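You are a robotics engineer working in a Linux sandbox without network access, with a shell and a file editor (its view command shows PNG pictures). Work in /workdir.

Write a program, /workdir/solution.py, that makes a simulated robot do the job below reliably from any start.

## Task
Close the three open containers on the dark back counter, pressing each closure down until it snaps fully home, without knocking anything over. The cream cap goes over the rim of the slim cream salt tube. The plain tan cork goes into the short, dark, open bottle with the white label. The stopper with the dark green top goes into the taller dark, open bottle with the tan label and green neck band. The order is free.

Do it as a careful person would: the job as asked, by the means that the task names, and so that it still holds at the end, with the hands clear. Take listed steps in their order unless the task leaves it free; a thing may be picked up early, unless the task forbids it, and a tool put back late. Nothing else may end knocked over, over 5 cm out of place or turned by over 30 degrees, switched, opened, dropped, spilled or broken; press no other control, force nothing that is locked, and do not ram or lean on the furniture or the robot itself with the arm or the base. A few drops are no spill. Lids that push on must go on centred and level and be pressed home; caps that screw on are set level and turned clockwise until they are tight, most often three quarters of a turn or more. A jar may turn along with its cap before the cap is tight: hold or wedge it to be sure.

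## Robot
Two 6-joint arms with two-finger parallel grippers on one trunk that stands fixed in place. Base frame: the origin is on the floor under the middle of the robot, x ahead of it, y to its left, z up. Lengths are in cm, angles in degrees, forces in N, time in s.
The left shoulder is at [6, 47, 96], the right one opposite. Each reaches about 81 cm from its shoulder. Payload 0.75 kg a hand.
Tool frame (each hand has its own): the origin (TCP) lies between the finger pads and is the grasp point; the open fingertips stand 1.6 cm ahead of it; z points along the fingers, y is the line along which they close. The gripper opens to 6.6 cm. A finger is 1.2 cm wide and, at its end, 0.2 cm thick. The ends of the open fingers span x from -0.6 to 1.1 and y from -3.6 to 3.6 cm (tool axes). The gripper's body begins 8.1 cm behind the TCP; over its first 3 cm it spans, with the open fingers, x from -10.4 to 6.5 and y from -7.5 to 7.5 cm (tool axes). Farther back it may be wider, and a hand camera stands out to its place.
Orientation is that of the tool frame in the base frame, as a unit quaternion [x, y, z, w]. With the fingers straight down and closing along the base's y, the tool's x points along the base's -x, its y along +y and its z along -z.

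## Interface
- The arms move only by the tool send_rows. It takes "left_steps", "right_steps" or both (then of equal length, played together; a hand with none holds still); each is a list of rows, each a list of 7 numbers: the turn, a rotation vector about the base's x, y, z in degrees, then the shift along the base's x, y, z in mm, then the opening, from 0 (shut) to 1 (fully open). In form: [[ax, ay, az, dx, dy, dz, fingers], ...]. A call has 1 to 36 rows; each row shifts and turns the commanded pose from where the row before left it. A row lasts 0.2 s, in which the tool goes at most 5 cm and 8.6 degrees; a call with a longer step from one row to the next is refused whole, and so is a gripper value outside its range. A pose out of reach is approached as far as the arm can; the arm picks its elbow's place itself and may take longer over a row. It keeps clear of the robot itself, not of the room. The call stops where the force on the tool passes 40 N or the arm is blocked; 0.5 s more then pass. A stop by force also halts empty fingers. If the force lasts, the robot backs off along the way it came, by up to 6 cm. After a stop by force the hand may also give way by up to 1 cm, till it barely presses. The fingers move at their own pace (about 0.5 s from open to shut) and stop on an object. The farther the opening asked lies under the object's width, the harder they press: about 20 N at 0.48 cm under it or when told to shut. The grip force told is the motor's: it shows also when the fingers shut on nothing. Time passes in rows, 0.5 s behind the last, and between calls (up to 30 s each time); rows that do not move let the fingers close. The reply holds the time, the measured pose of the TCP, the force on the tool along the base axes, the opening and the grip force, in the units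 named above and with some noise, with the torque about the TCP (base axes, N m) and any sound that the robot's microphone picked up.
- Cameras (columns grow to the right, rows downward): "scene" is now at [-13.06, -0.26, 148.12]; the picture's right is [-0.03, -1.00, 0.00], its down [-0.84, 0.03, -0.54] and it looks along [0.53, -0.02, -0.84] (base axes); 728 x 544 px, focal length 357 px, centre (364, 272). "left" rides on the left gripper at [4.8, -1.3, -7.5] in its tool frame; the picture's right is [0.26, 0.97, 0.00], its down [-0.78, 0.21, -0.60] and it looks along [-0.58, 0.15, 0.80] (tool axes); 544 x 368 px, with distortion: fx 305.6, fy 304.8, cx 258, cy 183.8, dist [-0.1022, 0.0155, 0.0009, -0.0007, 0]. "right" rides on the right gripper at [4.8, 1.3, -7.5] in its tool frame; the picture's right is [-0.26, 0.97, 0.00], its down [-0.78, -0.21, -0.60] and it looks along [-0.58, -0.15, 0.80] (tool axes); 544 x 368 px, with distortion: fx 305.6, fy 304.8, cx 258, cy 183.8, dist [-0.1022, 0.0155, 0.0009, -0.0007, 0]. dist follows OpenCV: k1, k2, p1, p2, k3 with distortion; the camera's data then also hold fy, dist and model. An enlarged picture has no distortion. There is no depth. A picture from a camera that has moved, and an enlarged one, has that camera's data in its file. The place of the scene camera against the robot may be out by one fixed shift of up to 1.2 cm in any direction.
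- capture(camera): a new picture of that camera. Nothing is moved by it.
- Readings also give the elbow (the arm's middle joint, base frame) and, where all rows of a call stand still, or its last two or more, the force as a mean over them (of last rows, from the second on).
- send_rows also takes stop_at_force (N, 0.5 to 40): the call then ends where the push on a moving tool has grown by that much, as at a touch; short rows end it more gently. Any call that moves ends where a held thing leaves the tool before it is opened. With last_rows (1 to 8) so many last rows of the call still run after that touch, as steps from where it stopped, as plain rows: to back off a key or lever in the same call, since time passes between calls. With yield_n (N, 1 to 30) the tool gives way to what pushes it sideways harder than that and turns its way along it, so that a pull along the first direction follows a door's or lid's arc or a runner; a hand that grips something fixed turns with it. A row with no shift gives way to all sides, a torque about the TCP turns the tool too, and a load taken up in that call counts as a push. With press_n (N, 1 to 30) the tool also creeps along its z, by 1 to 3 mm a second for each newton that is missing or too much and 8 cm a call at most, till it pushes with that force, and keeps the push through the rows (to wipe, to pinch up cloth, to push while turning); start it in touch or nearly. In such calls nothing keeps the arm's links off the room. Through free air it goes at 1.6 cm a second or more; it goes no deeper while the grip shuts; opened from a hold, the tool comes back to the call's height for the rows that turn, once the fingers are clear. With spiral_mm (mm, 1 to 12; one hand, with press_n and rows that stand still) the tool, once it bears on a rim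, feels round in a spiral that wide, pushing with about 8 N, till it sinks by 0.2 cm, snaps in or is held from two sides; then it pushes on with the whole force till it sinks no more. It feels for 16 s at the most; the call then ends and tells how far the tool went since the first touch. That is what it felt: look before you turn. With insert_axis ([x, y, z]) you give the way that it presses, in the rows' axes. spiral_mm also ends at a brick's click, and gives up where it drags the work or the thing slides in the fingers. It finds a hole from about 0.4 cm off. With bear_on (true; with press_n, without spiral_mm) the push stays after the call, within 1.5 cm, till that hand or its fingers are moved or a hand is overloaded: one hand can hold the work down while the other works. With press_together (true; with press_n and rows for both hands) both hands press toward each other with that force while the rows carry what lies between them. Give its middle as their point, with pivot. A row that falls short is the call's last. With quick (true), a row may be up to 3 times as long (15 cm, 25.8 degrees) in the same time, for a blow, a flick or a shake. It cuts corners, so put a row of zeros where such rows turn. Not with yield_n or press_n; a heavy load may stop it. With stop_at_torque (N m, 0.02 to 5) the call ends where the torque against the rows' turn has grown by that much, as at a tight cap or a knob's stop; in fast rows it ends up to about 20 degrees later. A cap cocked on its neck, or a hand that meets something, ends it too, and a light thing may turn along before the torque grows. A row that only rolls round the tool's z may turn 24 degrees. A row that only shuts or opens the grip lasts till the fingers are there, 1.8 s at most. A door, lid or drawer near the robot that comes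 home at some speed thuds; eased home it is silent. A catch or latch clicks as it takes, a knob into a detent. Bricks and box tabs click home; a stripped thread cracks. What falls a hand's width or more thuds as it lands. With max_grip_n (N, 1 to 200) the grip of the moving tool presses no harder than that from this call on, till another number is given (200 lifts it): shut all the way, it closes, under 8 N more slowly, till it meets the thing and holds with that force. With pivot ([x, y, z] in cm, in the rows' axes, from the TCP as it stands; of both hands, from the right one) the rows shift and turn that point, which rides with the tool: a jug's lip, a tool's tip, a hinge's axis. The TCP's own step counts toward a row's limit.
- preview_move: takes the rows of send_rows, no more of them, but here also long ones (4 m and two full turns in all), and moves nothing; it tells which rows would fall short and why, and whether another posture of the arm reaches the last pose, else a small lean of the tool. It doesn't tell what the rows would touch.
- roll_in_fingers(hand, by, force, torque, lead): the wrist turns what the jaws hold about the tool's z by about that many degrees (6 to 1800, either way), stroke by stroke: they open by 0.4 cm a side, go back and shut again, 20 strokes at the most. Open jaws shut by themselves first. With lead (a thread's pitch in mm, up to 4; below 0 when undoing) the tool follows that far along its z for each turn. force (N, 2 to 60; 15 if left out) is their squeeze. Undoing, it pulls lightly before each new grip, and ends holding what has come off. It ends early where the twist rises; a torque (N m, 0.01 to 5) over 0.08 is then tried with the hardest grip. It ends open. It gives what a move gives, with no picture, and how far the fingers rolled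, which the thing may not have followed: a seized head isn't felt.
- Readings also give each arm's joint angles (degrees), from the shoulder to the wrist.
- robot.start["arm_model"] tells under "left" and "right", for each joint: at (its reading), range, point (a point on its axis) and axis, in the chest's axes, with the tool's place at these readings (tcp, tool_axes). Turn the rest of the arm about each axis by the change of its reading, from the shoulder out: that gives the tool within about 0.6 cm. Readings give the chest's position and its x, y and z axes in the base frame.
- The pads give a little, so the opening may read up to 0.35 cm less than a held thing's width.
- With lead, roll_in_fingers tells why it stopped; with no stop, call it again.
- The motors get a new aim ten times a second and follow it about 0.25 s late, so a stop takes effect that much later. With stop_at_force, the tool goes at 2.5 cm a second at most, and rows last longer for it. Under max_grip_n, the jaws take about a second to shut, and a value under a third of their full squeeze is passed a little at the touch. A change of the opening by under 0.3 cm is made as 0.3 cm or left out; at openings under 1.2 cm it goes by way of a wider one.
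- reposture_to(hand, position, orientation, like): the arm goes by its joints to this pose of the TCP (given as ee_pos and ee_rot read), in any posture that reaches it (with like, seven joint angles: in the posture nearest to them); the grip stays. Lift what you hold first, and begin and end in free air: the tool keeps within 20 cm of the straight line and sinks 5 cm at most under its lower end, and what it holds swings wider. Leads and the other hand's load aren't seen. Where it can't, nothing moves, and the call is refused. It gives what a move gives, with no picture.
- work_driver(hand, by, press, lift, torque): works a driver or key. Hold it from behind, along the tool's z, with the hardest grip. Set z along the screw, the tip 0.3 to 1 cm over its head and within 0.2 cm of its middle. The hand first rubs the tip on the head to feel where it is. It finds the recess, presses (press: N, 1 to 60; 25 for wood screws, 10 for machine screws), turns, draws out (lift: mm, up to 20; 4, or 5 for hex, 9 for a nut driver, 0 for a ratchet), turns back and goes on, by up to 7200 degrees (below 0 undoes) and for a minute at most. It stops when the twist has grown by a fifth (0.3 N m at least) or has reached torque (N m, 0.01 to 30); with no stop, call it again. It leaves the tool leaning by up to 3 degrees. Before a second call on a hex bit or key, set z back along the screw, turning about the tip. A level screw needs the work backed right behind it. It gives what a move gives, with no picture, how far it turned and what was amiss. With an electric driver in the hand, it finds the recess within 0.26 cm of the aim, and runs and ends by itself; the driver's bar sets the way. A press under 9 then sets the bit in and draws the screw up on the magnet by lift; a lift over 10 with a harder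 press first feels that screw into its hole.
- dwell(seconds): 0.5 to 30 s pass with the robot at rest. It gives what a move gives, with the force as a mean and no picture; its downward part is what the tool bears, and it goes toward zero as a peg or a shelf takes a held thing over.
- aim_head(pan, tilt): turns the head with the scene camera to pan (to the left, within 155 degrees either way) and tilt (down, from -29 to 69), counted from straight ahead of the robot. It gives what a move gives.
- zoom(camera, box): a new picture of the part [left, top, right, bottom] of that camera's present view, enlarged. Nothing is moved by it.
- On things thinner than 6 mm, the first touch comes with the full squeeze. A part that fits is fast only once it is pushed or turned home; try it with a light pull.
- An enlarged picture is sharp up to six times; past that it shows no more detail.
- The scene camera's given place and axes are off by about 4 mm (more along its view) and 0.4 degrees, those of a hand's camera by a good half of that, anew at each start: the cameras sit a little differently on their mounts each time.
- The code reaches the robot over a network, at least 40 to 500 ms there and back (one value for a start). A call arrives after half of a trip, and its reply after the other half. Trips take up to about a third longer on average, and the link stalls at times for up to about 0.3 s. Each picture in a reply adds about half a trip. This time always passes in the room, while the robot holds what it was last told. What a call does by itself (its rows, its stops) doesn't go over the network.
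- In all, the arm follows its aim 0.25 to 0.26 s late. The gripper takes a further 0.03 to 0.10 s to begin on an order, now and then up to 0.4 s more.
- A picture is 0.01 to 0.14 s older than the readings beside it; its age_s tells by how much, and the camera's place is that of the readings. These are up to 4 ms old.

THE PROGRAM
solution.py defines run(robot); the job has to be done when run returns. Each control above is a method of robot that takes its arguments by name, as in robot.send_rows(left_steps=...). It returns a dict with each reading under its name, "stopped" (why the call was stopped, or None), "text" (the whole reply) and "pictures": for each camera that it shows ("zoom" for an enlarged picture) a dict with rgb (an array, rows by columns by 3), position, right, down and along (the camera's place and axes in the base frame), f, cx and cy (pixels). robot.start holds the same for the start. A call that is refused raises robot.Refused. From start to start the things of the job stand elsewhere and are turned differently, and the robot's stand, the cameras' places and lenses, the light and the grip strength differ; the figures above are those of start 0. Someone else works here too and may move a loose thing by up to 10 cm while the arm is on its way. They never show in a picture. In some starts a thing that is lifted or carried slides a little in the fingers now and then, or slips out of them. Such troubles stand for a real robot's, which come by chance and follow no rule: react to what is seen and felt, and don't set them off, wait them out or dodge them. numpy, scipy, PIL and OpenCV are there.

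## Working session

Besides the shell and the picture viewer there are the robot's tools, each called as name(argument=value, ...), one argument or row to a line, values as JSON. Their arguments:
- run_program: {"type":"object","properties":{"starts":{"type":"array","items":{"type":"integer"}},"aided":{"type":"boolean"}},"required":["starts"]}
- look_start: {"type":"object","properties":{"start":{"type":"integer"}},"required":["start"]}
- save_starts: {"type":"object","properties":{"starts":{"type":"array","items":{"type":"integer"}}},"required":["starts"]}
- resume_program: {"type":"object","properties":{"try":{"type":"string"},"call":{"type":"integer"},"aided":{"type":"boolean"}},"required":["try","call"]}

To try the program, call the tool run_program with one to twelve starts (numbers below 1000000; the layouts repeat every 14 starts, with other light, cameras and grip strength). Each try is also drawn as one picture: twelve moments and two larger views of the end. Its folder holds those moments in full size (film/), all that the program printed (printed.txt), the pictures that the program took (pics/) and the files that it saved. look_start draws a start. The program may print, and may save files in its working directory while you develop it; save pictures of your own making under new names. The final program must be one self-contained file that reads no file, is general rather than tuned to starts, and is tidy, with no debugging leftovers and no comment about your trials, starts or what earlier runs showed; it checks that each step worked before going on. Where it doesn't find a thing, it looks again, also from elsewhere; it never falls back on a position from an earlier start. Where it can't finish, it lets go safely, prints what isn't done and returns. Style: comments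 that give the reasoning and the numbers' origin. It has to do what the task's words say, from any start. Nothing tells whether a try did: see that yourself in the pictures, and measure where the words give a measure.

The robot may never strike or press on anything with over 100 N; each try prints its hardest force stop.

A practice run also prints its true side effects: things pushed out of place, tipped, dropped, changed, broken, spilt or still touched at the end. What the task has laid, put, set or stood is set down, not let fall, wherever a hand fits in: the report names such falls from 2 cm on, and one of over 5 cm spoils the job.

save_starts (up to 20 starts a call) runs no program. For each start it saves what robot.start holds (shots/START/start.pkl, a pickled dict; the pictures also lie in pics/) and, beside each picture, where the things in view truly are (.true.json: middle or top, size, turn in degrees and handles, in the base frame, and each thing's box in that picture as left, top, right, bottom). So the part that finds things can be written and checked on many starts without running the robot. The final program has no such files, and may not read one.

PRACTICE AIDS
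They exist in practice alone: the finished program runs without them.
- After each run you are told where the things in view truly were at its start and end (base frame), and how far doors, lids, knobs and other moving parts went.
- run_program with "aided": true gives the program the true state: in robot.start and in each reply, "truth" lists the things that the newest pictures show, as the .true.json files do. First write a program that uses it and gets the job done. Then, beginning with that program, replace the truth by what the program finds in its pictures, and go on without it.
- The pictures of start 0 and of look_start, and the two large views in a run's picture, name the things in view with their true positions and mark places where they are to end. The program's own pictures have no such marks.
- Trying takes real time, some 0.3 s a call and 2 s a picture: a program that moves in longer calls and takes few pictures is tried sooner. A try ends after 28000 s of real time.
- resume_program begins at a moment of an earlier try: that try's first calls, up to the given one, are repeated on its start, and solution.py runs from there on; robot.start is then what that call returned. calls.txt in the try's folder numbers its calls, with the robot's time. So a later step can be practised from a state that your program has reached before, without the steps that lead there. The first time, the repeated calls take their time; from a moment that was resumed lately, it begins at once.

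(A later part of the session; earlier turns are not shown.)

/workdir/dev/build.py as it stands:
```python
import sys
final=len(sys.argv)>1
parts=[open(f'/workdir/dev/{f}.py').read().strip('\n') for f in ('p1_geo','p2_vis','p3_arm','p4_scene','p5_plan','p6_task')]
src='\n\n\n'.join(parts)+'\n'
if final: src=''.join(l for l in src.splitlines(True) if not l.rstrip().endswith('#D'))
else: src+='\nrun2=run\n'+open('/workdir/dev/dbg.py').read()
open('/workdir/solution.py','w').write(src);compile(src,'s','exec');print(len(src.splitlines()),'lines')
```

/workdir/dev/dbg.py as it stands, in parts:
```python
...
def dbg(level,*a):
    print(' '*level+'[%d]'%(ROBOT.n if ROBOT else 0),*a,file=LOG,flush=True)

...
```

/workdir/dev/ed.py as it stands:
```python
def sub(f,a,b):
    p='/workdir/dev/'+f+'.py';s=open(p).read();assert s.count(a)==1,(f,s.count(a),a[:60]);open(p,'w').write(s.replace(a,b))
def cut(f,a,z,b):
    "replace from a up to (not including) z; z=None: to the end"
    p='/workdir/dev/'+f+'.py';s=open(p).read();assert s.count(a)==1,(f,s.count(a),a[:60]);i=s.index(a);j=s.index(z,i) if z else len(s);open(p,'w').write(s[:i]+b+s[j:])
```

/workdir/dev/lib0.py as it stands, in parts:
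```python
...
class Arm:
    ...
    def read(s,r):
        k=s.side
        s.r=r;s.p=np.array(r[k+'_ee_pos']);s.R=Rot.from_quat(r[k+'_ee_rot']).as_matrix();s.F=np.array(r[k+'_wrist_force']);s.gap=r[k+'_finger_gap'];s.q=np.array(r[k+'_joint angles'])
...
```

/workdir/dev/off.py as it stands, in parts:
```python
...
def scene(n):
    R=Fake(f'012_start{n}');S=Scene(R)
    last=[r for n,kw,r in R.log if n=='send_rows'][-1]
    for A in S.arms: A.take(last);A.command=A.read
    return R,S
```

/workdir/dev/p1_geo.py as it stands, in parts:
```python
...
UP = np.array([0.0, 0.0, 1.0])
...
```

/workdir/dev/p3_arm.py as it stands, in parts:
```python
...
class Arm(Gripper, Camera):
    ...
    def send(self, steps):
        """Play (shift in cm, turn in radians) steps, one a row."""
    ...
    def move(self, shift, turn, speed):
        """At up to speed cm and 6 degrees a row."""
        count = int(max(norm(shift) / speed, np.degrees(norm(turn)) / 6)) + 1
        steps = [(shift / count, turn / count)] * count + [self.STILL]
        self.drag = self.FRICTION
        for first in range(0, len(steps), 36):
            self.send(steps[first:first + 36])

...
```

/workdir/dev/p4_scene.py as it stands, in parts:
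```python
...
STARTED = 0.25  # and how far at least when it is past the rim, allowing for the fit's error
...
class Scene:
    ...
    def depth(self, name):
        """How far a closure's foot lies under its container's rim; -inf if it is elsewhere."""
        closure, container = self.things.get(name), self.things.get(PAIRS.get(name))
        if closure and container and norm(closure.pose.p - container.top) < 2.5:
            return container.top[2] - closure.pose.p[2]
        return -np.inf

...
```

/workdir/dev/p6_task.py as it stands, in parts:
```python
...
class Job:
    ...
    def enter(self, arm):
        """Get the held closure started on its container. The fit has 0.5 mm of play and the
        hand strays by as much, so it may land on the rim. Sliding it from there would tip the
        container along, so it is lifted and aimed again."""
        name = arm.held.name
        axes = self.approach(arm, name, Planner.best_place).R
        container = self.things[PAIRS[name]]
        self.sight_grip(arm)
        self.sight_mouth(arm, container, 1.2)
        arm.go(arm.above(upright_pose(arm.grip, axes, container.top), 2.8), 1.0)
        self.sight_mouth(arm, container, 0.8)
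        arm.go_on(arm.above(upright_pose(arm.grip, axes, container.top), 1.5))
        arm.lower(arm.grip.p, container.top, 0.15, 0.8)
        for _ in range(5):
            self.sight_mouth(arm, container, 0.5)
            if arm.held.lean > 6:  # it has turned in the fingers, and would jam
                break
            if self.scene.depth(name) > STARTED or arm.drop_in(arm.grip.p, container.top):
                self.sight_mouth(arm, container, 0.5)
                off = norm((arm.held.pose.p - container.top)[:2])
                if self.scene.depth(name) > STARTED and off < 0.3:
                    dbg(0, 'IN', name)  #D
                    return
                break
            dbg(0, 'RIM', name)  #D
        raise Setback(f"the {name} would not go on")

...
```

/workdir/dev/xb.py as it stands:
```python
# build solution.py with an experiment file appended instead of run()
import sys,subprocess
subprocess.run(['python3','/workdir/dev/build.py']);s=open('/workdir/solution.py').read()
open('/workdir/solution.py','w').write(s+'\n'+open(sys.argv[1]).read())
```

run_program(
  starts=[1008,1009,1011,1014,1016,1018,1020,1021],
)

```text
start 1008: the program ran to its end; ended at 513 s after 436 calls; force stops 0; side effects: none; picture: runs/024_start1008/film.png
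truly, at the start (base frame, cm): salt tube middle [47.9, 2.4, 78.4], turned 42.0 degrees; gin bottle middle [46.2, 23.2, 82.1], turned 103.0 degrees; gin bottle middle [45.9, -21.1, 84.5], turned -171.0 degrees; syrup bottle cap middle [56.0, -24.0, 94.6], turned -98.0 degrees; gin bottle stopper middle [42.0, -10.0, 75.5], turned -90.0 degrees; salt tube cap middle [43.0, -2.0, 75.0], turned -90.0 degrees; gin bottle stopper middle [41.0, 6.0, 75.5], turned -90.0 degrees; syrup bottle middle [56.0, -24.0, 84.6], turned -98.0 degrees; tall ribbed glass middle [57.0, 17.6, 80.2], turned -46.0 degrees; ribbed glass middle [57.0, 26.0, 78.4], turned -57.0 degrees; ribbed glass middle [57.0, 34.0, 78.4], turned -68.0 degrees; tall ribbed glass middle [65.5, 24.8, 80.2], turned -13.0 degrees; wine cooler door middle [55.8, -50.1, 97.5], turned to 0.0 degrees (shut 0.0, open 88.0); ribbed glass middle [65.5, 16.4, 78.4], turned -2.0 degrees; tall ribbed glass middle [57.0, 42.5, 80.2], turned -79.0 degrees; ribbed glass middle [65.5, 8.1, 78.4], turned 9.0 degrees
truly, at the end (base frame, cm): salt tube middle [47.7, 2.3, 78.4], turned 42.0 degrees; gin bottle middle [46.2, 23.2, 82.1], turned 103.0 degrees; gin bottle middle [45.9, -21.1, 84.5], turned -172.0 degrees; gin bottle stopper middle [45.9, -21.1, 95.0], turned -152.0 degrees; gin bottle stopper middle [46.2, 23.2, 90.1], turned -100.0 degrees; syrup bottle cap middle [56.0, -24.0, 94.6], turned -98.0 degrees; salt tube cap middle [47.7, 2.3, 82.1], turned -78.0 degrees; syrup bottle middle [56.0, -24.0, 84.6], turned -98.0 degrees; wine cooler door middle [55.8, -50.1, 97.5], turned to 0.0 degrees (shut 0.0, open 88.0); tall ribbed glass middle [57.0, 17.6, 80.2], turned -46.0 degrees; ribbed glass middle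 [57.0, 26.0, 78.4], turned -57.0 degrees; ribbed glass middle [57.0, 34.0, 78.4], turned -68.0 degrees; vermouth bottle cap middle [63.5, -40.6, 106.2], turned -97.0 degrees; tall ribbed glass middle [57.0, 42.5, 80.2], turned -79.0 degrees
truly, parts that move: wine cooler door turns from 0 (shut) to 88 (open) degrees: 0 at the start, 0 to 0 on the way, 0 at the end; middle drawer slides from 0 (shut) to 360 (open) mm: 0 at the start, 0 to 0 on the way, 0 at the end
All three closures have snapped home.

start 1009: the program ran to its end; ended at 357 s after 297 calls; force stops 0; side effects: none; picture: runs/024_start1009/film.png
truly, at the start (base frame, cm): salt tube middle [42.1, -0.4, 78.4], turned -6.0 degrees; gin bottle middle [41.2, 19.0, 82.1], turned 10.0 degrees; gin bottle middle [40.3, -17.5, 84.5], turned 103.0 degrees; syrup bottle cap middle [51.0, -19.0, 94.6], turned -98.0 degrees; gin bottle stopper middle [37.0, -5.0, 75.5], turned -90.0 degrees; salt tube cap middle [38.0, 3.0, 75.0], turned -90.0 degrees; gin bottle stopper middle [36.0, 11.0, 75.5], turned -90.0 degrees; syrup bottle middle [51.0, -19.0, 84.6], turned -98.0 degrees; tall ribbed glass middle [52.0, 22.6, 80.2], turned -46.0 degrees; vermouth bottle cap middle [58.5, -35.6, 106.2], turned -97.0 degrees; ribbed glass middle [52.0, 31.0, 78.4], turned -57.0 degrees; wine cooler door middle [50.8, -45.1, 97.5], turned to 0.0 degrees (shut 0.0, open 88.0)
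truly, at the end (base frame, cm): salt tube middle [41.7, -0.2, 78.4], turned -6.0 degrees; gin bottle middle [41.2, 19.0, 82.1], turned 10.0 degrees; gin bottle middle [40.3, -17.5, 84.5], turned 103.0 degrees; gin bottle stopper middle [40.3, -17.5, 95.0], turned -65.0 degrees; gin bottle stopper middle [41.2, 19.0, 90.1], turned -44.0 degrees; syrup bottle cap middle [51.0, -19.0, 94.6], turned -98.0 degrees; wine cooler door middle [50.8, -45.1, 97.5], turned to 0.0 degrees (shut 0.0, open 88.0); vermouth bottle cap middle [58.5, -35.6, 106.2], turned -97.0 degrees; tall ribbed glass middle [52.0, 22.6, 80.2], turned -46.0 degrees; syrup bottle middle [51.0, -19.0, 84.6], turned -98.0 degrees; salt tube cap middle [41.7, -0.2, 82.1], turned -141.0 degrees; ribbed glass middle [52.0, 31.0, 78.4], turned -57.0 degrees; vermouth bottle middle [58.5, -35.6, 92.7], turned -97.0 degrees; ribbed glass middle [52.0, 39.0, 78.4], turned -68.0 degrees; tall ribbed glass middle [52.0, 47.5, 80.2], turned -79.0 degrees
truly, parts that move: wine cooler door turns from 0 (shut) to 88 (open) degrees: 0 at the start, 0 to 0 on the way, 0 at the end; middle drawer slides from 0 (shut) to 360 (open) mm: 0 at the start, 0 to 0 on the way, 0 at the end
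All three closures have snapped home.

start 1011: the program ran to its end; ended at 365 s after 302 calls; force stops 0; side effects: none; picture: runs/024_start1011/film.png
truly, at the start (base frame, cm): salt tube middle [43.1, -2.8, 78.4], turned -124.0 degrees; gin bottle middle [32.1, 15.5, 82.1], turned 134.0 degrees; gin bottle middle [40.6, -27.5, 84.5], turned 83.0 degrees; syrup bottle cap middle [51.0, -24.0, 94.6], turned -98.0 degrees; gin bottle stopper middle [36.0, 6.0, 75.5], turned -90.0 degrees; gin bottle stopper middle [37.0, -10.0, 75.5], turned -90.0 degrees; salt tube cap middle [38.0, -2.0, 75.0], turned -90.0 degrees; syrup bottle middle [51.0, -24.0, 84.6], turned -98.0 degrees; tall ribbed glass middle [52.0, 17.6, 80.2], turned -46.0 degrees; wine cooler door middle [50.8, -50.1, 97.5], turned to 0.0 degrees (shut 0.0, open 88.0); ribbed glass middle [52.0, 26.0, 78.4], turned -57.0 degrees; vermouth bottle middle [58.5, -40.6, 92.7], turned -97.0 degrees; ribbed glass middle [60.5, 8.1, 78.4], turned 9.0 degrees; ribbed glass middle [60.5, 16.4, 78.4], turned -2.0 degrees; tall ribbed glass middle [60.5, 24.8, 80.2], turned -13.0 degrees; snack dish middle [65.0, -8.6, 79.6], turned -90.0 degrees
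truly, at the end (base frame, cm): salt tube middle [42.8, -3.2, 78.4], turned -124.0 degrees; gin bottle middle [32.0, 15.5, 82.1], turned 135.0 degrees; gin bottle middle [40.6, -27.5, 84.5], turned 84.0 degrees; gin bottle stopper middle [40.6, -27.5, 95.0], turned -56.0 degrees; gin bottle stopper middle [32.0, 15.5, 90.1], turned 151.0 degrees; syrup bottle cap middle [51.0, -24.0, 94.6], turned -98.0 degrees; wine cooler door middle [50.8, -50.1, 97.5], turned to 0.0 degrees (shut 0.0, open 88.0); syrup bottle middle [51.0, -24.0, 84.6], turned -98.0 degrees; vermouth bottle cap middle [58.5, -40.6, 106.2], turned -97.0 degrees; salt tube cap middle [42.8, -3.2, 82.1], turned -19.0 degrees; tall ribbed glass middle [52.0, 17.6, 80.2], turned -46.0 degrees; ribbed glass middle [52.0, 26.0, 78.4], turned -57.0 degrees; ribbed glass middle [52.0, 34.0, 78.4], turned -68.0 degrees; tall ribbed glass middle [52.0, 42.5, 80.2], turned -79.0 degrees; vermouth bottle middle [58.5, -40.6, 92.7], turned -97.0 degrees; tall ribbed glass middle [60.5, 24.8, 80.2], turned -13.0 degrees
truly, parts that move: wine cooler door turns from 0 (shut) to 88 (open) degrees: 0 at the start, 0 to 0 on the way, 0 at the end; middle drawer slides from 0 (shut) to 360 (open) mm: 0 at the start, 0 to 0 on the way, 0 at the end
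All three closures have snapped home.

start 1014: the program ran to its end; ended at 353 s after 371 calls; force stops 0; side effects: none; picture: runs/024_start1014/film.png
truly, at the start (base frame, cm): salt tube middle [33.1, -0.8, 78.4], turned -92.0 degrees; gin bottle middle [31.5, 17.8, 82.1], turned 142.0 degrees; gin bottle middle [32.3, -20.5, 84.5], turned 167.0 degrees; syrup bottle cap middle [51.0, -24.0, 94.6], turned -98.0 degrees; gin bottle stopper middle [37.0, -10.0, 75.5], turned -90.0 degrees; gin bottle stopper middle [36.0, 6.0, 75.5], turned -90.0 degrees; tall ribbed glass middle [52.0, 17.6, 80.2], turned -46.0 degrees; salt tube cap middle [38.0, -2.0, 75.0], turned -90.0 degrees; syrup bottle middle [51.0, -24.0, 84.6], turned -98.0 degrees; ribbed glass middle [52.0, 26.0, 78.4], turned -57.0 degrees; ribbed glass middle [60.5, 16.4, 78.4], turned -2.0 degrees; ribbed glass middle [60.5, 8.1, 78.4], turned 9.0 degrees; tall ribbed glass middle [60.5, 24.8, 80.2], turned -13.0 degrees; ribbed glass middle [52.0, 34.0, 78.4], turned -68.0 degrees; snack dish middle [65.0, -8.7, 79.6], turned -90.0 degrees; snack dish middle [65.0, -8.7, 78.8], turned -90.0 degrees
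truly, at the end (base frame, cm): salt tube middle [32.9, -0.9, 78.4], turned -93.0 degrees; gin bottle middle [31.5, 17.8, 82.1], turned 143.0 degrees; gin bottle middle [32.3, -20.5, 84.5], turned 167.0 degrees; gin bottle stopper middle [32.3, -20.5, 95.0], turned -158.0 degrees; gin bottle stopper middle [31.5, 17.8, 90.1], turned -117.0 degrees; syrup bottle cap middle [51.0, -24.0, 94.6], turned -98.0 degrees; salt tube cap middle [32.9, -0.9, 82.1], turned -97.0 degrees; wine cooler door middle [50.8, -50.1, 97.5], turned to 0.0 degrees (shut 0.0, open 88.0); syrup bottle middle [51.0, -24.0, 84.6], turned -98.0 degrees; vermouth bottle cap middle [58.5, -40.6, 106.2], turned -97.0 degrees; tall ribbed glass middle [52.0, 17.6, 80.2], turned -46.0 degrees; ribbed glass middle [52.0, 26.0, 78.4], turned -57.0 degrees; ribbed glass middle [52.0, 34.0, 78.4], turned -68.0 degrees; tall ribbed glass middle [52.0, 42.5, 80.2], turned -79.0 degrees; vermouth bottle middle [58.5, -40.6, 92.7], turned -97.0 degrees; tall ribbed glass middle [60.5, 24.8, 80.2], turned -13.0 degrees
truly, parts that move: wine cooler door turns from 0 (shut) to 88 (open) degrees: 0 at the start, 0 to 0 on the way, 0 at the end; middle drawer slides from 0 (shut) to 360 (open) mm: 0 at the start, 0 to 0 on the way, 0 at the end
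All three closures have snapped home.

start 1016: the program ran to its end; ended at 340 s after 342 calls; force stops 0; side effects: none; picture: runs/024_start1016/film.png
truly, at the start (base frame, cm): salt tube middle [31.8, 3.2, 78.4], turned -20.0 degrees; gin bottle middle [32.8, 22.3, 82.1], turned -174.0 degrees; gin bottle middle [40.1, -11.7, 84.5], turned 108.0 degrees; syrup bottle cap middle [51.0, -14.0, 94.6], turned -98.0 degrees; gin bottle stopper middle [37.0, 0.0, 75.5], turned -90.0 degrees; gin bottle stopper middle [36.0, 16.0, 75.5], turned -90.0 degrees; syrup bottle middle [51.0, -14.0, 84.6], turned -98.0 degrees; salt tube cap middle [38.0, 8.0, 75.0], turned -90.0 degrees; tall ribbed glass middle [52.0, 27.6, 80.2], turned -46.0 degrees; vermouth bottle cap middle [58.5, -30.6, 106.2], turned -97.0 degrees; wine cooler door middle [50.8, -40.1, 97.5], turned to 0.0 degrees (shut 0.0, open 88.0); ribbed glass middle [52.0, 36.0, 78.4], turned -57.0 degrees; ribbed glass middle [60.5, 18.1, 78.4], turned 9.0 degrees; vermouth bottle middle [58.5, -30.6, 92.7], turned -97.0 degrees; ribbed glass middle [60.5, 26.4, 78.4], turned -2.0 degrees; tall ribbed glass middle [60.5, 34.8, 80.2], turned -13.0 degrees
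truly, at the end (base frame, cm): salt tube middle [31.4, 3.6, 78.4], turned -20.0 degrees; gin bottle middle [32.8, 22.3, 82.1], turned -173.0 degrees; gin bottle middle [40.1, -11.7, 84.5], turned 108.0 degrees; gin bottle stopper middle [32.8, 22.3, 90.1], turned 136.0 degrees; gin bottle stopper middle [40.1, -11.7, 95.0], turned -82.0 degrees; syrup bottle cap middle [51.0, -14.0, 94.6], turned -98.0 degrees; wine cooler door middle [50.8, -40.1, 97.5], turned to 0.0 degrees (shut 0.0, open 88.0); salt tube cap middle [31.4, 3.6, 82.1], turned -125.0 degrees; vermouth bottle cap middle [58.5, -30.6, 106.2], turned -97.0 degrees; tall ribbed glass middle [52.0, 27.6, 80.2], turned -46.0 degrees; syrup bottle middle [51.0, -14.0, 84.6], turned -98.0 degrees; ribbed glass middle [52.0, 36.0, 78.4], turned -57.0 degrees; vermouth bottle middle [58.5, -30.6, 92.7], turned -97.0 degrees; white aperitif bottle cap middle [59.0, -45.8, 106.7], turned -106.0 degrees; ribbed glass middle [52.0, 44.0, 78.4], turned -68.0 degrees; ball scoop middle [63.4, -36.4, 122.3], turned -145.0 degrees
truly, parts that move: wine cooler door turns from 0 (shut) to 88 (open) degrees: 0 at the start, 0 to 0 on the way, 0 at the end; middle drawer slides from 0 (shut) to 360 (open) mm: 0 at the start, 0 to 0 on the way, 0 at the end
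All three closures have snapped home.

start 1018: the program ran to its end; ended at 287 s after 321 calls; force stops 0; side effects: none; picture: runs/024_start1018/film.png
truly, at the start (base frame, cm): salt tube middle [41.3, -15.1, 78.4], turned 152.0 degrees; gin bottle middle [31.7, 16.3, 82.1], turned 58.0 degrees; gin bottle middle [26.8, -18.4, 84.5], turned -20.0 degrees; syrup bottle cap middle [46.0, -24.0, 94.6], turned -98.0 degrees; gin bottle stopper middle [31.0, 6.0, 75.5], turned -90.0 degrees; tall ribbed glass middle [47.0, 17.6, 80.2], turned -46.0 degrees; salt tube cap middle [33.0, -2.0, 75.0], turned -90.0 degrees; vermouth bottle cap middle [53.5, -40.6, 106.2], turned -97.0 degrees; gin bottle stopper middle [32.0, -10.0, 75.5], turned -90.0 degrees; syrup bottle middle [46.0, -24.0, 84.6], turned -98.0 degrees; ribbed glass middle [47.0, 26.0, 78.4], turned -57.0 degrees; ribbed glass middle [55.5, 8.1, 78.4], turned 9.0 degrees; wine cooler door middle [45.8, -50.1, 97.5], turned to 0.0 degrees (shut 0.0, open 88.0); ribbed glass middle [55.5, 16.4, 78.4], turned -2.0 degrees; tall ribbed glass middle [55.5, 24.8, 80.2], turned -13.0 degrees; ball scoop middle [58.4, -46.4, 122.3], turned -145.0 degrees
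truly, at the end (base frame, cm): salt tube middle [41.2, -15.1, 78.4], turned 151.0 degrees; gin bottle middle [31.6, 16.2, 82.1], turned 57.0 degrees; gin bottle middle [26.8, -18.4, 84.5], turned -20.0 degrees; gin bottle stopper middle [26.8, -18.4, 95.0], turned 54.0 degrees; gin bottle stopper middle [31.6, 16.2, 90.1], turned 175.0 degrees; syrup bottle cap middle [46.0, -24.0, 94.6], turned -98.0 degrees; salt tube cap middle [41.2, -15.1, 82.1], turned -126.0 degrees; vermouth bottle cap middle [53.5, -40.6, 106.2], turned -97.0 degrees; wine cooler door middle [45.8, -50.1, 97.5], turned to 0.0 degrees (shut 0.0, open 88.0); syrup bottle middle [46.0, -24.0, 84.6], turned -98.0 degrees; tall ribbed glass middle [47.0, 17.6, 80.2], turned -46.0 degrees; ribbed glass middle [47.0, 26.0, 78.4], turned -57.0 degrees; ribbed glass middle [47.0, 34.0, 78.4], turned -68.0 degrees; vermouth bottle middle [53.5, -40.6, 92.7], turned -97.0 degrees; tall ribbed glass middle [47.0, 42.5, 80.2], turned -79.0 degrees; tall ribbed glass middle [55.5, 24.8, 80.2], turned -13.0 degrees
truly, parts that move: wine cooler door turns from 0 (shut) to 88 (open) degrees: 0 at the start, 0 to 0 on the way, 0 at the end
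All three closures have snapped home.

start 1020: the program ran to its end; ended at 318 s after 323 calls; force stops 0; side effects: none; picture: runs/024_start1020/film.png
truly, at the start (base frame, cm): salt tube middle [37.1, -9.4, 78.4], turned -143.0 degrees; gin bottle middle [30.3, 13.5, 82.1], turned -169.0 degrees; gin bottle middle [33.5, -17.1, 84.5], turned 23.0 degrees; syrup bottle cap middle [46.0, -24.0, 94.6], turned -98.0 degrees; gin bottle stopper middle [31.0, 6.0, 75.5], turned -90.0 degrees; salt tube cap middle [33.0, -2.0, 75.0], turned -90.0 degrees; tall ribbed glass middle [47.0, 17.6, 80.2], turned -46.0 degrees; gin bottle stopper middle [32.0, -10.0, 75.5], turned -90.0 degrees; ribbed glass middle [47.0, 26.0, 78.4], turned -57.0 degrees; ribbed glass middle [55.5, 8.1, 78.4], turned 9.0 degrees; syrup bottle middle [46.0, -24.0, 84.6], turned -98.0 degrees; ribbed glass middle [55.5, 16.4, 78.4], turned -2.0 degrees; tall ribbed glass middle [55.5, 24.8, 80.2], turned -13.0 degrees; ribbed glass middle [47.0, 34.0, 78.4], turned -68.0 degrees; tall ribbed glass middle [64.0, 7.4, 80.2], turned 64.0 degrees; snack dish middle [60.0, -8.6, 79.6], turned -90.0 degrees
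truly, at the end (base frame, cm): salt tube middle [36.9, -9.4, 78.4], turned -143.0 degrees; gin bottle middle [30.3, 13.5, 82.1], turned -170.0 degrees; gin bottle middle [33.5, -17.0, 84.5], turned 23.0 degrees; gin bottle stopper middle [33.5, -17.0, 95.0], turned -8.0 degrees; gin bottle stopper middle [30.3, 13.5, 90.1], turned 115.0 degrees; syrup bottle cap middle [46.0, -24.0, 94.6], turned -98.0 degrees; salt tube cap middle [36.9, -9.4, 82.1], turned 101.0 degrees; vermouth bottle cap middle [53.5, -40.6, 106.2], turned -97.0 degrees; wine cooler door middle [45.8, -50.1, 97.5], turned to 0.0 degrees (shut 0.0, open 88.0); syrup bottle middle [46.0, -24.0, 84.6], turned -98.0 degrees; tall ribbed glass middle [47.0, 17.6, 80.2], turned -46.0 degrees; ribbed glass middle [47.0, 26.0, 78.4], turned -57.0 degrees; ribbed glass middle [47.0, 34.0, 78.4], turned -68.0 degrees; tall ribbed glass middle [47.0, 42.5, 80.2], turned -79.0 degrees; vermouth bottle middle [53.5, -40.6, 92.7], turned -97.0 degrees; tall ribbed glass middle [55.5, 24.8, 80.2], turned -13.0 degrees
truly, parts that move: wine cooler door turns from 0 (shut) to 88 (open) degrees: 0 at the start, 0 to 0 on the way, 0 at the end
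All three closures have snapped home.

start 1021: the program ran to its end; ended at 388 s after 360 calls; force stops 0; side effects: none; picture: runs/024_start1021/film.png
truly, at the start (base frame, cm): salt tube middle [35.3, 13.7, 78.4], turned 7.0 degrees; gin bottle middle [35.1, 28.7, 82.1], turned 100.0 degrees; gin bottle middle [38.5, -2.1, 84.5], turned -94.0 degrees; syrup bottle cap middle [46.0, -14.0, 94.6], turned -98.0 degrees; gin bottle stopper middle [32.0, 0.0, 75.5], turned -90.0 degrees; salt tube cap middle [33.0, 8.0, 75.0], turned -90.0 degrees; syrup bottle middle [46.0, -14.0, 84.6], turned -98.0 degrees; tall ribbed glass middle [47.0, 27.6, 80.2], turned -46.0 degrees; gin bottle stopper middle [31.0, 16.0, 75.5], turned -90.0 degrees; ribbed glass middle [47.0, 36.0, 78.4], turned -57.0 degrees; vermouth bottle cap middle [53.5, -30.6, 106.2], turned -97.0 degrees; ribbed glass middle [47.0, 44.0, 78.4], turned -68.0 degrees; tall ribbed glass middle [55.5, 34.8, 80.2], turned -13.0 degrees; tall ribbed glass middle [47.0, 52.5, 80.2], turned -79.0 degrees; ribbed glass middle [55.5, 26.4, 78.4], turned -2.0 degrees; snack dish middle [60.0, 1.3, 79.6], turned -90.0 degrees
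truly, at the end (base frame, cm): salt tube middle [35.0, 13.9, 78.4], turned 7.0 degrees; gin bottle middle [35.1, 28.7, 82.1], turned 100.0 degrees; gin bottle middle [38.5, -2.1, 84.5], turned -94.0 degrees; gin bottle stopper middle [35.1, 28.7, 90.1], turned -143.0 degrees; syrup bottle cap middle [46.0, -14.0, 94.6], turned -98.0 degrees; salt tube cap middle [35.0, 13.9, 82.1], turned 53.0 degrees; wine cooler door middle [45.8, -40.1, 97.5], turned to 0.0 degrees (shut 0.0, open 88.0); gin bottle stopper middle [38.5, -2.1, 95.0], turned -173.0 degrees; vermouth bottle cap middle [53.5, -30.6, 106.2], turned -97.0 degrees; tall ribbed glass middle [47.0, 27.6, 80.2], turned -46.0 degrees; ribbed glass middle [47.0, 36.0, 78.4], turned -57.0 degrees; vermouth bottle middle [53.5, -30.6, 92.7], turned -97.0 degrees; syrup bottle middle [46.0, -14.0, 84.6], turned -98.0 degrees; white aperitif bottle cap middle [54.0, -45.8, 106.7], turned -106.0 degrees; ribbed glass middle [47.0, 44.0, 78.4], turned -68.0 degrees; ball scoop middle [58.4, -36.4, 122.3], turned -145.0 degrees
truly, parts that move: wine cooler door turns from 0 (shut) to 88 (open) degrees: 0 at the start, 0 to 0 on the way, 0 at the end; middle drawer slides from 0 (shut) to 360 (open) mm: 0 at the start, 0 to 0 on the way, 0 at the end
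Setback: the cap would not go on
All three closures have snapped home.
```

```bash
cd /workdir/dev; python3 rep.py 024; python3 clr.py 024
```

```text
024_start1008 calls 436 All three closures have snapped home. 
  [14]  cork l 2.94 -72/20 ->-86/21 r IN SNAP F19 dr0.09 d1.58 
  [152]  stopper r 2.80 -24/10 ->-82/11 r r IN SNAP F17 dr0.06 d1.48 
  [300]  cap r 4.14 72/30 ->85/31 r r IN SNAP F18 dr0.24 d1.64
024_start1009 calls 297 All three closures have snapped home. 
  [14]  cork l 3.35 12/20 ->60/21 IN SNAP F18 dr0.12 d1.57 
  [100]  stopper r 2.64 60/10 ->100/11 IN SNAP F22 dr0.14 d1.54 
  [202]  cap l 3.72 -48/20 ->-98/20 IN SNAP F22 dr0.24 d1.92
024_start1011 calls 302 All three closures have snapped home. 
  [14]  cork l 4.47 60/20 ->-62/21 IN SNAP F21 dr0.17 d1.60 
  [117]  stopper r 4.48 0/30 ->39/30 IN SNAP F25 dr0.13 d1.59 
  [204]  cap r 4.07 0/20 ->78/21 IN SNAP F18 dr0.19 d1.67
024_start1014 calls 371 All three closures have snapped home. 
  [14]  cork l 2.77 -108/10 ->-136/11 IN nosnap F29 dr0.20 d1.91 
  [112]  stopper r 3.52 -180/20 ->133/19 IN SNAP F25 dr0.16 d1.52 
  [216]  cap r 5.61 132/20 ->134/20 r IN SNAP F28 dr0.21 d1.64 
  [327] PUSH cork l 2.65 -36/8 SNAP F22 dr0.05 d1.62
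024_start1016 calls 342 All three closures have snapped home. 
  [14]  cork l 7.91 72/20 ->-61/23 route61.6[49] IN SNAP F26 dr0.15 d1.82 
  [114]  stopper r 4.15 144/10 ->147/10 r IN SNAP F18 dr0.12 d1.47 
  [226]  cap l 3.22 -132/20 ->-170/21 r IN SNAP F21 dr0.13 d1.80
024_start1018 calls 321 All three closures have snapped home. 
  [14]  cork l 3.63 36/20 ->-63/20 r IN SNAP F21 dr0.14 d1.57 
  [122]  stopper r 4.00 -72/20 ->73/21 IN SNAP F16 dr0.14 d1.50 
  [225]  cap r 5.75 24/30 ->-9/30 IN SNAP F14 dr0.22 d1.46
024_start1020 calls 323 All three closures have snapped home. 
  [14]  cork l 6.42 48/30 ->-109/31 IN SNAP F23 dr0.11 d1.54 
  [128]  stopper r 7.08 -24/30 ->61/30 route63.7[159] IN SNAP F24 dr0.15 d1.53 
  [217]  cap r 4.16 -12/20 ->-176/20 IN SNAP F15 dr0.21 d1.74 route110.0[310]
024_start1021 calls 360 All three closures have snapped home. 
  [14]  cork l 3.87 -24/10 ->-74/11 r r IN SNAP F18 dr0.13 d1.62 
  [133]  stopper l 7.12 0/40 ->-85/39 IN SNAP F20 dr0.14 d1.55 
  [223]  cap l 6.22 24/30 ->-84/31 slid0.3[268] <[289] the cap would not go on> ->168/31 IN SNAP F14 dr0.18 d1.67
024_start1008 [-0.5 -0.2] short 1.3[139l] tall 1.4[287r] tube 2.2[320r] handle 3.3[283r]
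024_start1009 [ 0.1 -0.1] short 1.2[87l] tall 1.4[189r] tube 2.0[219l] handle 2.6[156r] door 3.5[150r]
024_start1011 [-0.1 -0.2] tall 1.3[191r] short 1.4[104l] handle 1.6[191r] tube 2.2[223r]
024_start1014 [-0.1  0.1] short 1.3[99l] tall 1.4[203r] tube 1.7[247r]
024_start1016 [-0.3 -0.6] short 0.8[50l] tall 0.9[152r] tube 2.8[47l] door 3.9[158r]
024_start1018 [-0.5  0.3] short 1.4[109l] tall 1.6[212r] tube 2.4[281r] syrup 2.5[308r]
024_start1020 [-0.6 -0.1] tall 1.1[153r] short 1.2[45l] tube 1.8[157r]
024_start1021 [-0.4  0.3] tube 1.1[290l] tall 1.2[210l] short 1.5[120l] shelf 4.0[300l]
```

View /workdir/runs/024_start1021/film.png

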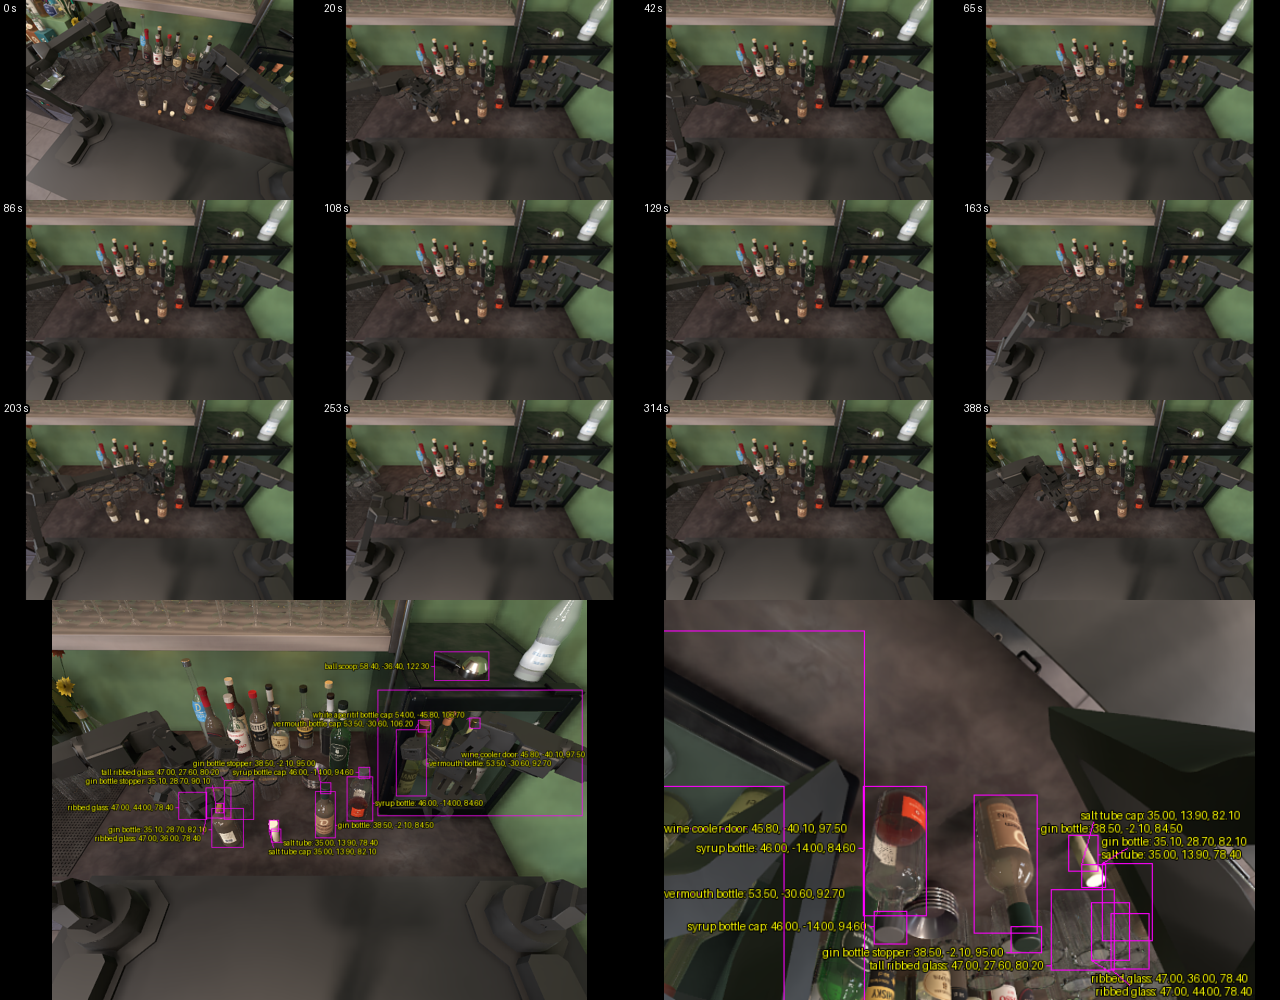

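```bash
cd /workdir/runs; awk -F'[][]' '$2>=266 && $2<=292' 024_start1021/dbg.txt | cut -c1-170 | grep -v "align\|route"; echo; for s in 1016 1011; do grep -B12 -A3 "PRESSED cap" 024_start$s/dbg.txt | cut -c1-150; done
```

```text
  [267] [-0.33  0.27  0.27] [-1.18  0.21 -1.08]
 [268] held 0.95 [0.78 0.   2.3 ] [-0.51 -0.   -0.86] [0.9  0.   2.52] [-0.51 -0.   -0.86] 0.6 
 [270] mouth 0.98/122 0.95/105 0.99/248 0.99/84 st [-0.15  3.61  5.7 ] lean0.6 grip [ 0.89 -0.    2.54] err [-0.34  0.12  0.17]
 [273] mouth 0.96/120 0.94/105 1.00/229 0.97/80 st [ 0.35 -0.02  2.29] lean3.6 grip [0.99 0.01 2.7 ] err [-0.33  0.12  0.12]
  [274] lower miss0.21 [ 0.38 -0.46  1.53] [-9.5  8.8  2.8]
  [275] lower miss0.10 [ 0.3  -0.31  1.25] [-10.4   7.9   0.3]
  [276] lower miss0.08 [ 0.17 -0.23  1.12] [-10.1   7.2   2.1]
  [277] lower miss0.07 [ 0.31 -0.18  1.07] [-6.2  4.   3.2]
  [278] lower miss0.16 [ 0.28 -0.02  0.8 ] [-6.6  5.2  2. ]
  [279] lower miss0.09 [ 0.21 -0.05  0.75] [-7.8  6.8  2.1]
 [281] mouth 0.97/121 1.00/105 1.00/202 0.97/79 st [ 0.21 -0.03  0.75] lean0.6 grip [0.99 0.01 2.68] err [-0.31  0.14  0.11]
  [281] lower miss0.12 [ 0.21 -0.03  0.75] [-7.8  6.8  2.1]
  [282] lower miss0.03 [ 0.1  -0.11  0.61] [-10.6   9.8   0.8]
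  [283] lower miss0.03 [ 0.08 -0.1   0.48] [-8.7  7.5  3.2]
  [284] lower miss0.17 [ 0.16 -0.24  0.43] [-2.8  4.4  3.8]
  [285] lower miss0.16 [ 0.21 -0.19  0.43] [-4.   1.1  2.8]
  [286] lower miss0.02 [ 0.06 -0.03  0.27] [-2.9  2.1  3.5]
  [287] drop [-0.3   0.28 -0.8 ] [-8.2  5.4  2.5]
 [289] mouth 0.94/49 0.97/105 0.47/146 0.97/62 st [-0.12  0.28 -1.09] lean2.8 grip [1.01 0.01 2.65] err [-0.11  0.22 -0.22]
[289] SETBACK the cap would not go on 
[290] PLACE cap left 4.02 168/31

  [317] drop [-0.16  0.25 -0.75] [-10.6  14.1   0.7]
 [319] mouth 0.70/66 0.92/112 0.72/115 0.84/50 st [-0.02  0.16 -0.95] lean1.4 grip [0.64 0.02 2.28] err [-0.24 -0.9  -0.05]
[319] IN cap
  [320] press [-0.06  0.07 -0.34] [-8.  10.   1.7] 2.83 False
  [321] press [-0.07  0.11 -0.71] [-3.   4.8  3.4] 2.83 False
  [322] press [-0.04  0.04 -0.73] [ 5.  -5.4  9. ] 2.83 False
  [323] press [-0.07 -0.02 -0.74] [-8.6 11.8 10.7] 2.83 False
  [324] press [-0.08 -0.02 -0.76] [-4.2  5.7 15.7] 2.83 False
  [325] press [-0.06  0.   -0.77] [ 5.3 -5.5 20.1] 2.83 False
[326] # send_rows ['heard: snap']
  [326] press [-0.03  0.03 -0.86] [-8.9 13.6 20.7] 2.83 True
  [327] eased [-0.1   0.04 -0.85] [-15.8  19.4   0.6]
[327] PRESSED cap True 1.80
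 [329] route 17.7 [31.  3. 87.] [ 27.  10. 107.] [ 23.  26. 106.] [ 23.  26. 106.]
 [337] inspect tall scene 0.71  [ 39.79 -12.35  84.5 ] 0 
 [338] inspect short scene 0.69  [32.56 21.6  82.08] 0 
  [276] lower miss0.07 [ 0.05 -0.05  0.04] [-0.9  0.8  1.7]
  [278] drop [-0.14 -0.26 -0.68] [-10.4  -8.9   1.6]
 [280] mouth 0.98/63 0.97/108 0.58/138 0.90/39 st [-0.1  -0.21 -0.75] lean1.7 grip [ 0.68 -0.02  2.22] err [-0.36 -0.02 -0.53]
[280] IN cap
  [281] press [ 0.   -0.13 -0.46] [3.9 2.9 5. ] 2.83 False
  [282] press [-0.03 -0.19 -0.82] [-3.1 -4.7  5.1] 2.83 False
  [283] press [ 0.05 -0.06 -0.82] [-0.4 -2.8  9.9] 2.83 False
  [284] press [ 0.07  0.09 -0.85] [-3.9 -5.8 11.9] 2.83 False
  [285] press [-0.02  0.04 -0.89] [ 1.4  0.5 16.3] 2.83 False
[286] # send_rows ['heard: snap']
  [286] press [ 0.01 -0.07 -0.95] [-6.2 -6.8 18.4] 2.83 True
  [287] eased [ 0.07 -0.1  -0.92] [-12.2 -11.7   2.6]
[287] PRESSED cap True 1.67
 [289] route 10.7 [43. -4. 87.] [ 38. -10. 107.] [ 23. -26. 106.] [ 23. -26. 106.]
 [297] inspect tall scene 0.68  [ 40.43 -27.85  84.5 ] 0 
 [298] inspect short scene 0.73  [31.86 15.32 82.08] 0 
```

```bash
cd /workdir/dev; cat > e1.py <<'E'
from ed import *
sub('p6_task','''                if self.scene.depth(name) > STARTED and off < 0.3:
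''','''                if self.scene.depth(name) > STARTED and off < 0.7:  # the tube may lean along
''')
E
python3 e1.py; cat > x5.py <<'E'
# every closure is dropped once from 2-6 cm, while it is first lifted
X={}
def once(k):
    new=k not in X;X[k]=1;return new
r0=Job.rise
def rise(s,arm):
    if arm.held and once(arm.held.name):
        h=np.random.default_rng(int(abs(arm.read.p[0])*1000)).uniform(3,7)
        arm.move(h*UP,np.zeros(3),1.0)
        dbg(0,'XDROP',arm.held.name,arm.held.middle)
        ROBOT.send_rows(**{arm.name+'_steps':[[0]*6+[.8]]*4});arm.send([arm.STILL]*2)
    r0(s,arm)
Job.rise=rise
print0=print
def print(t):
    if not t.startswith('Setback'): print0(t)
E
python3 xb.py x5.py
```

```text
1832 lines
```

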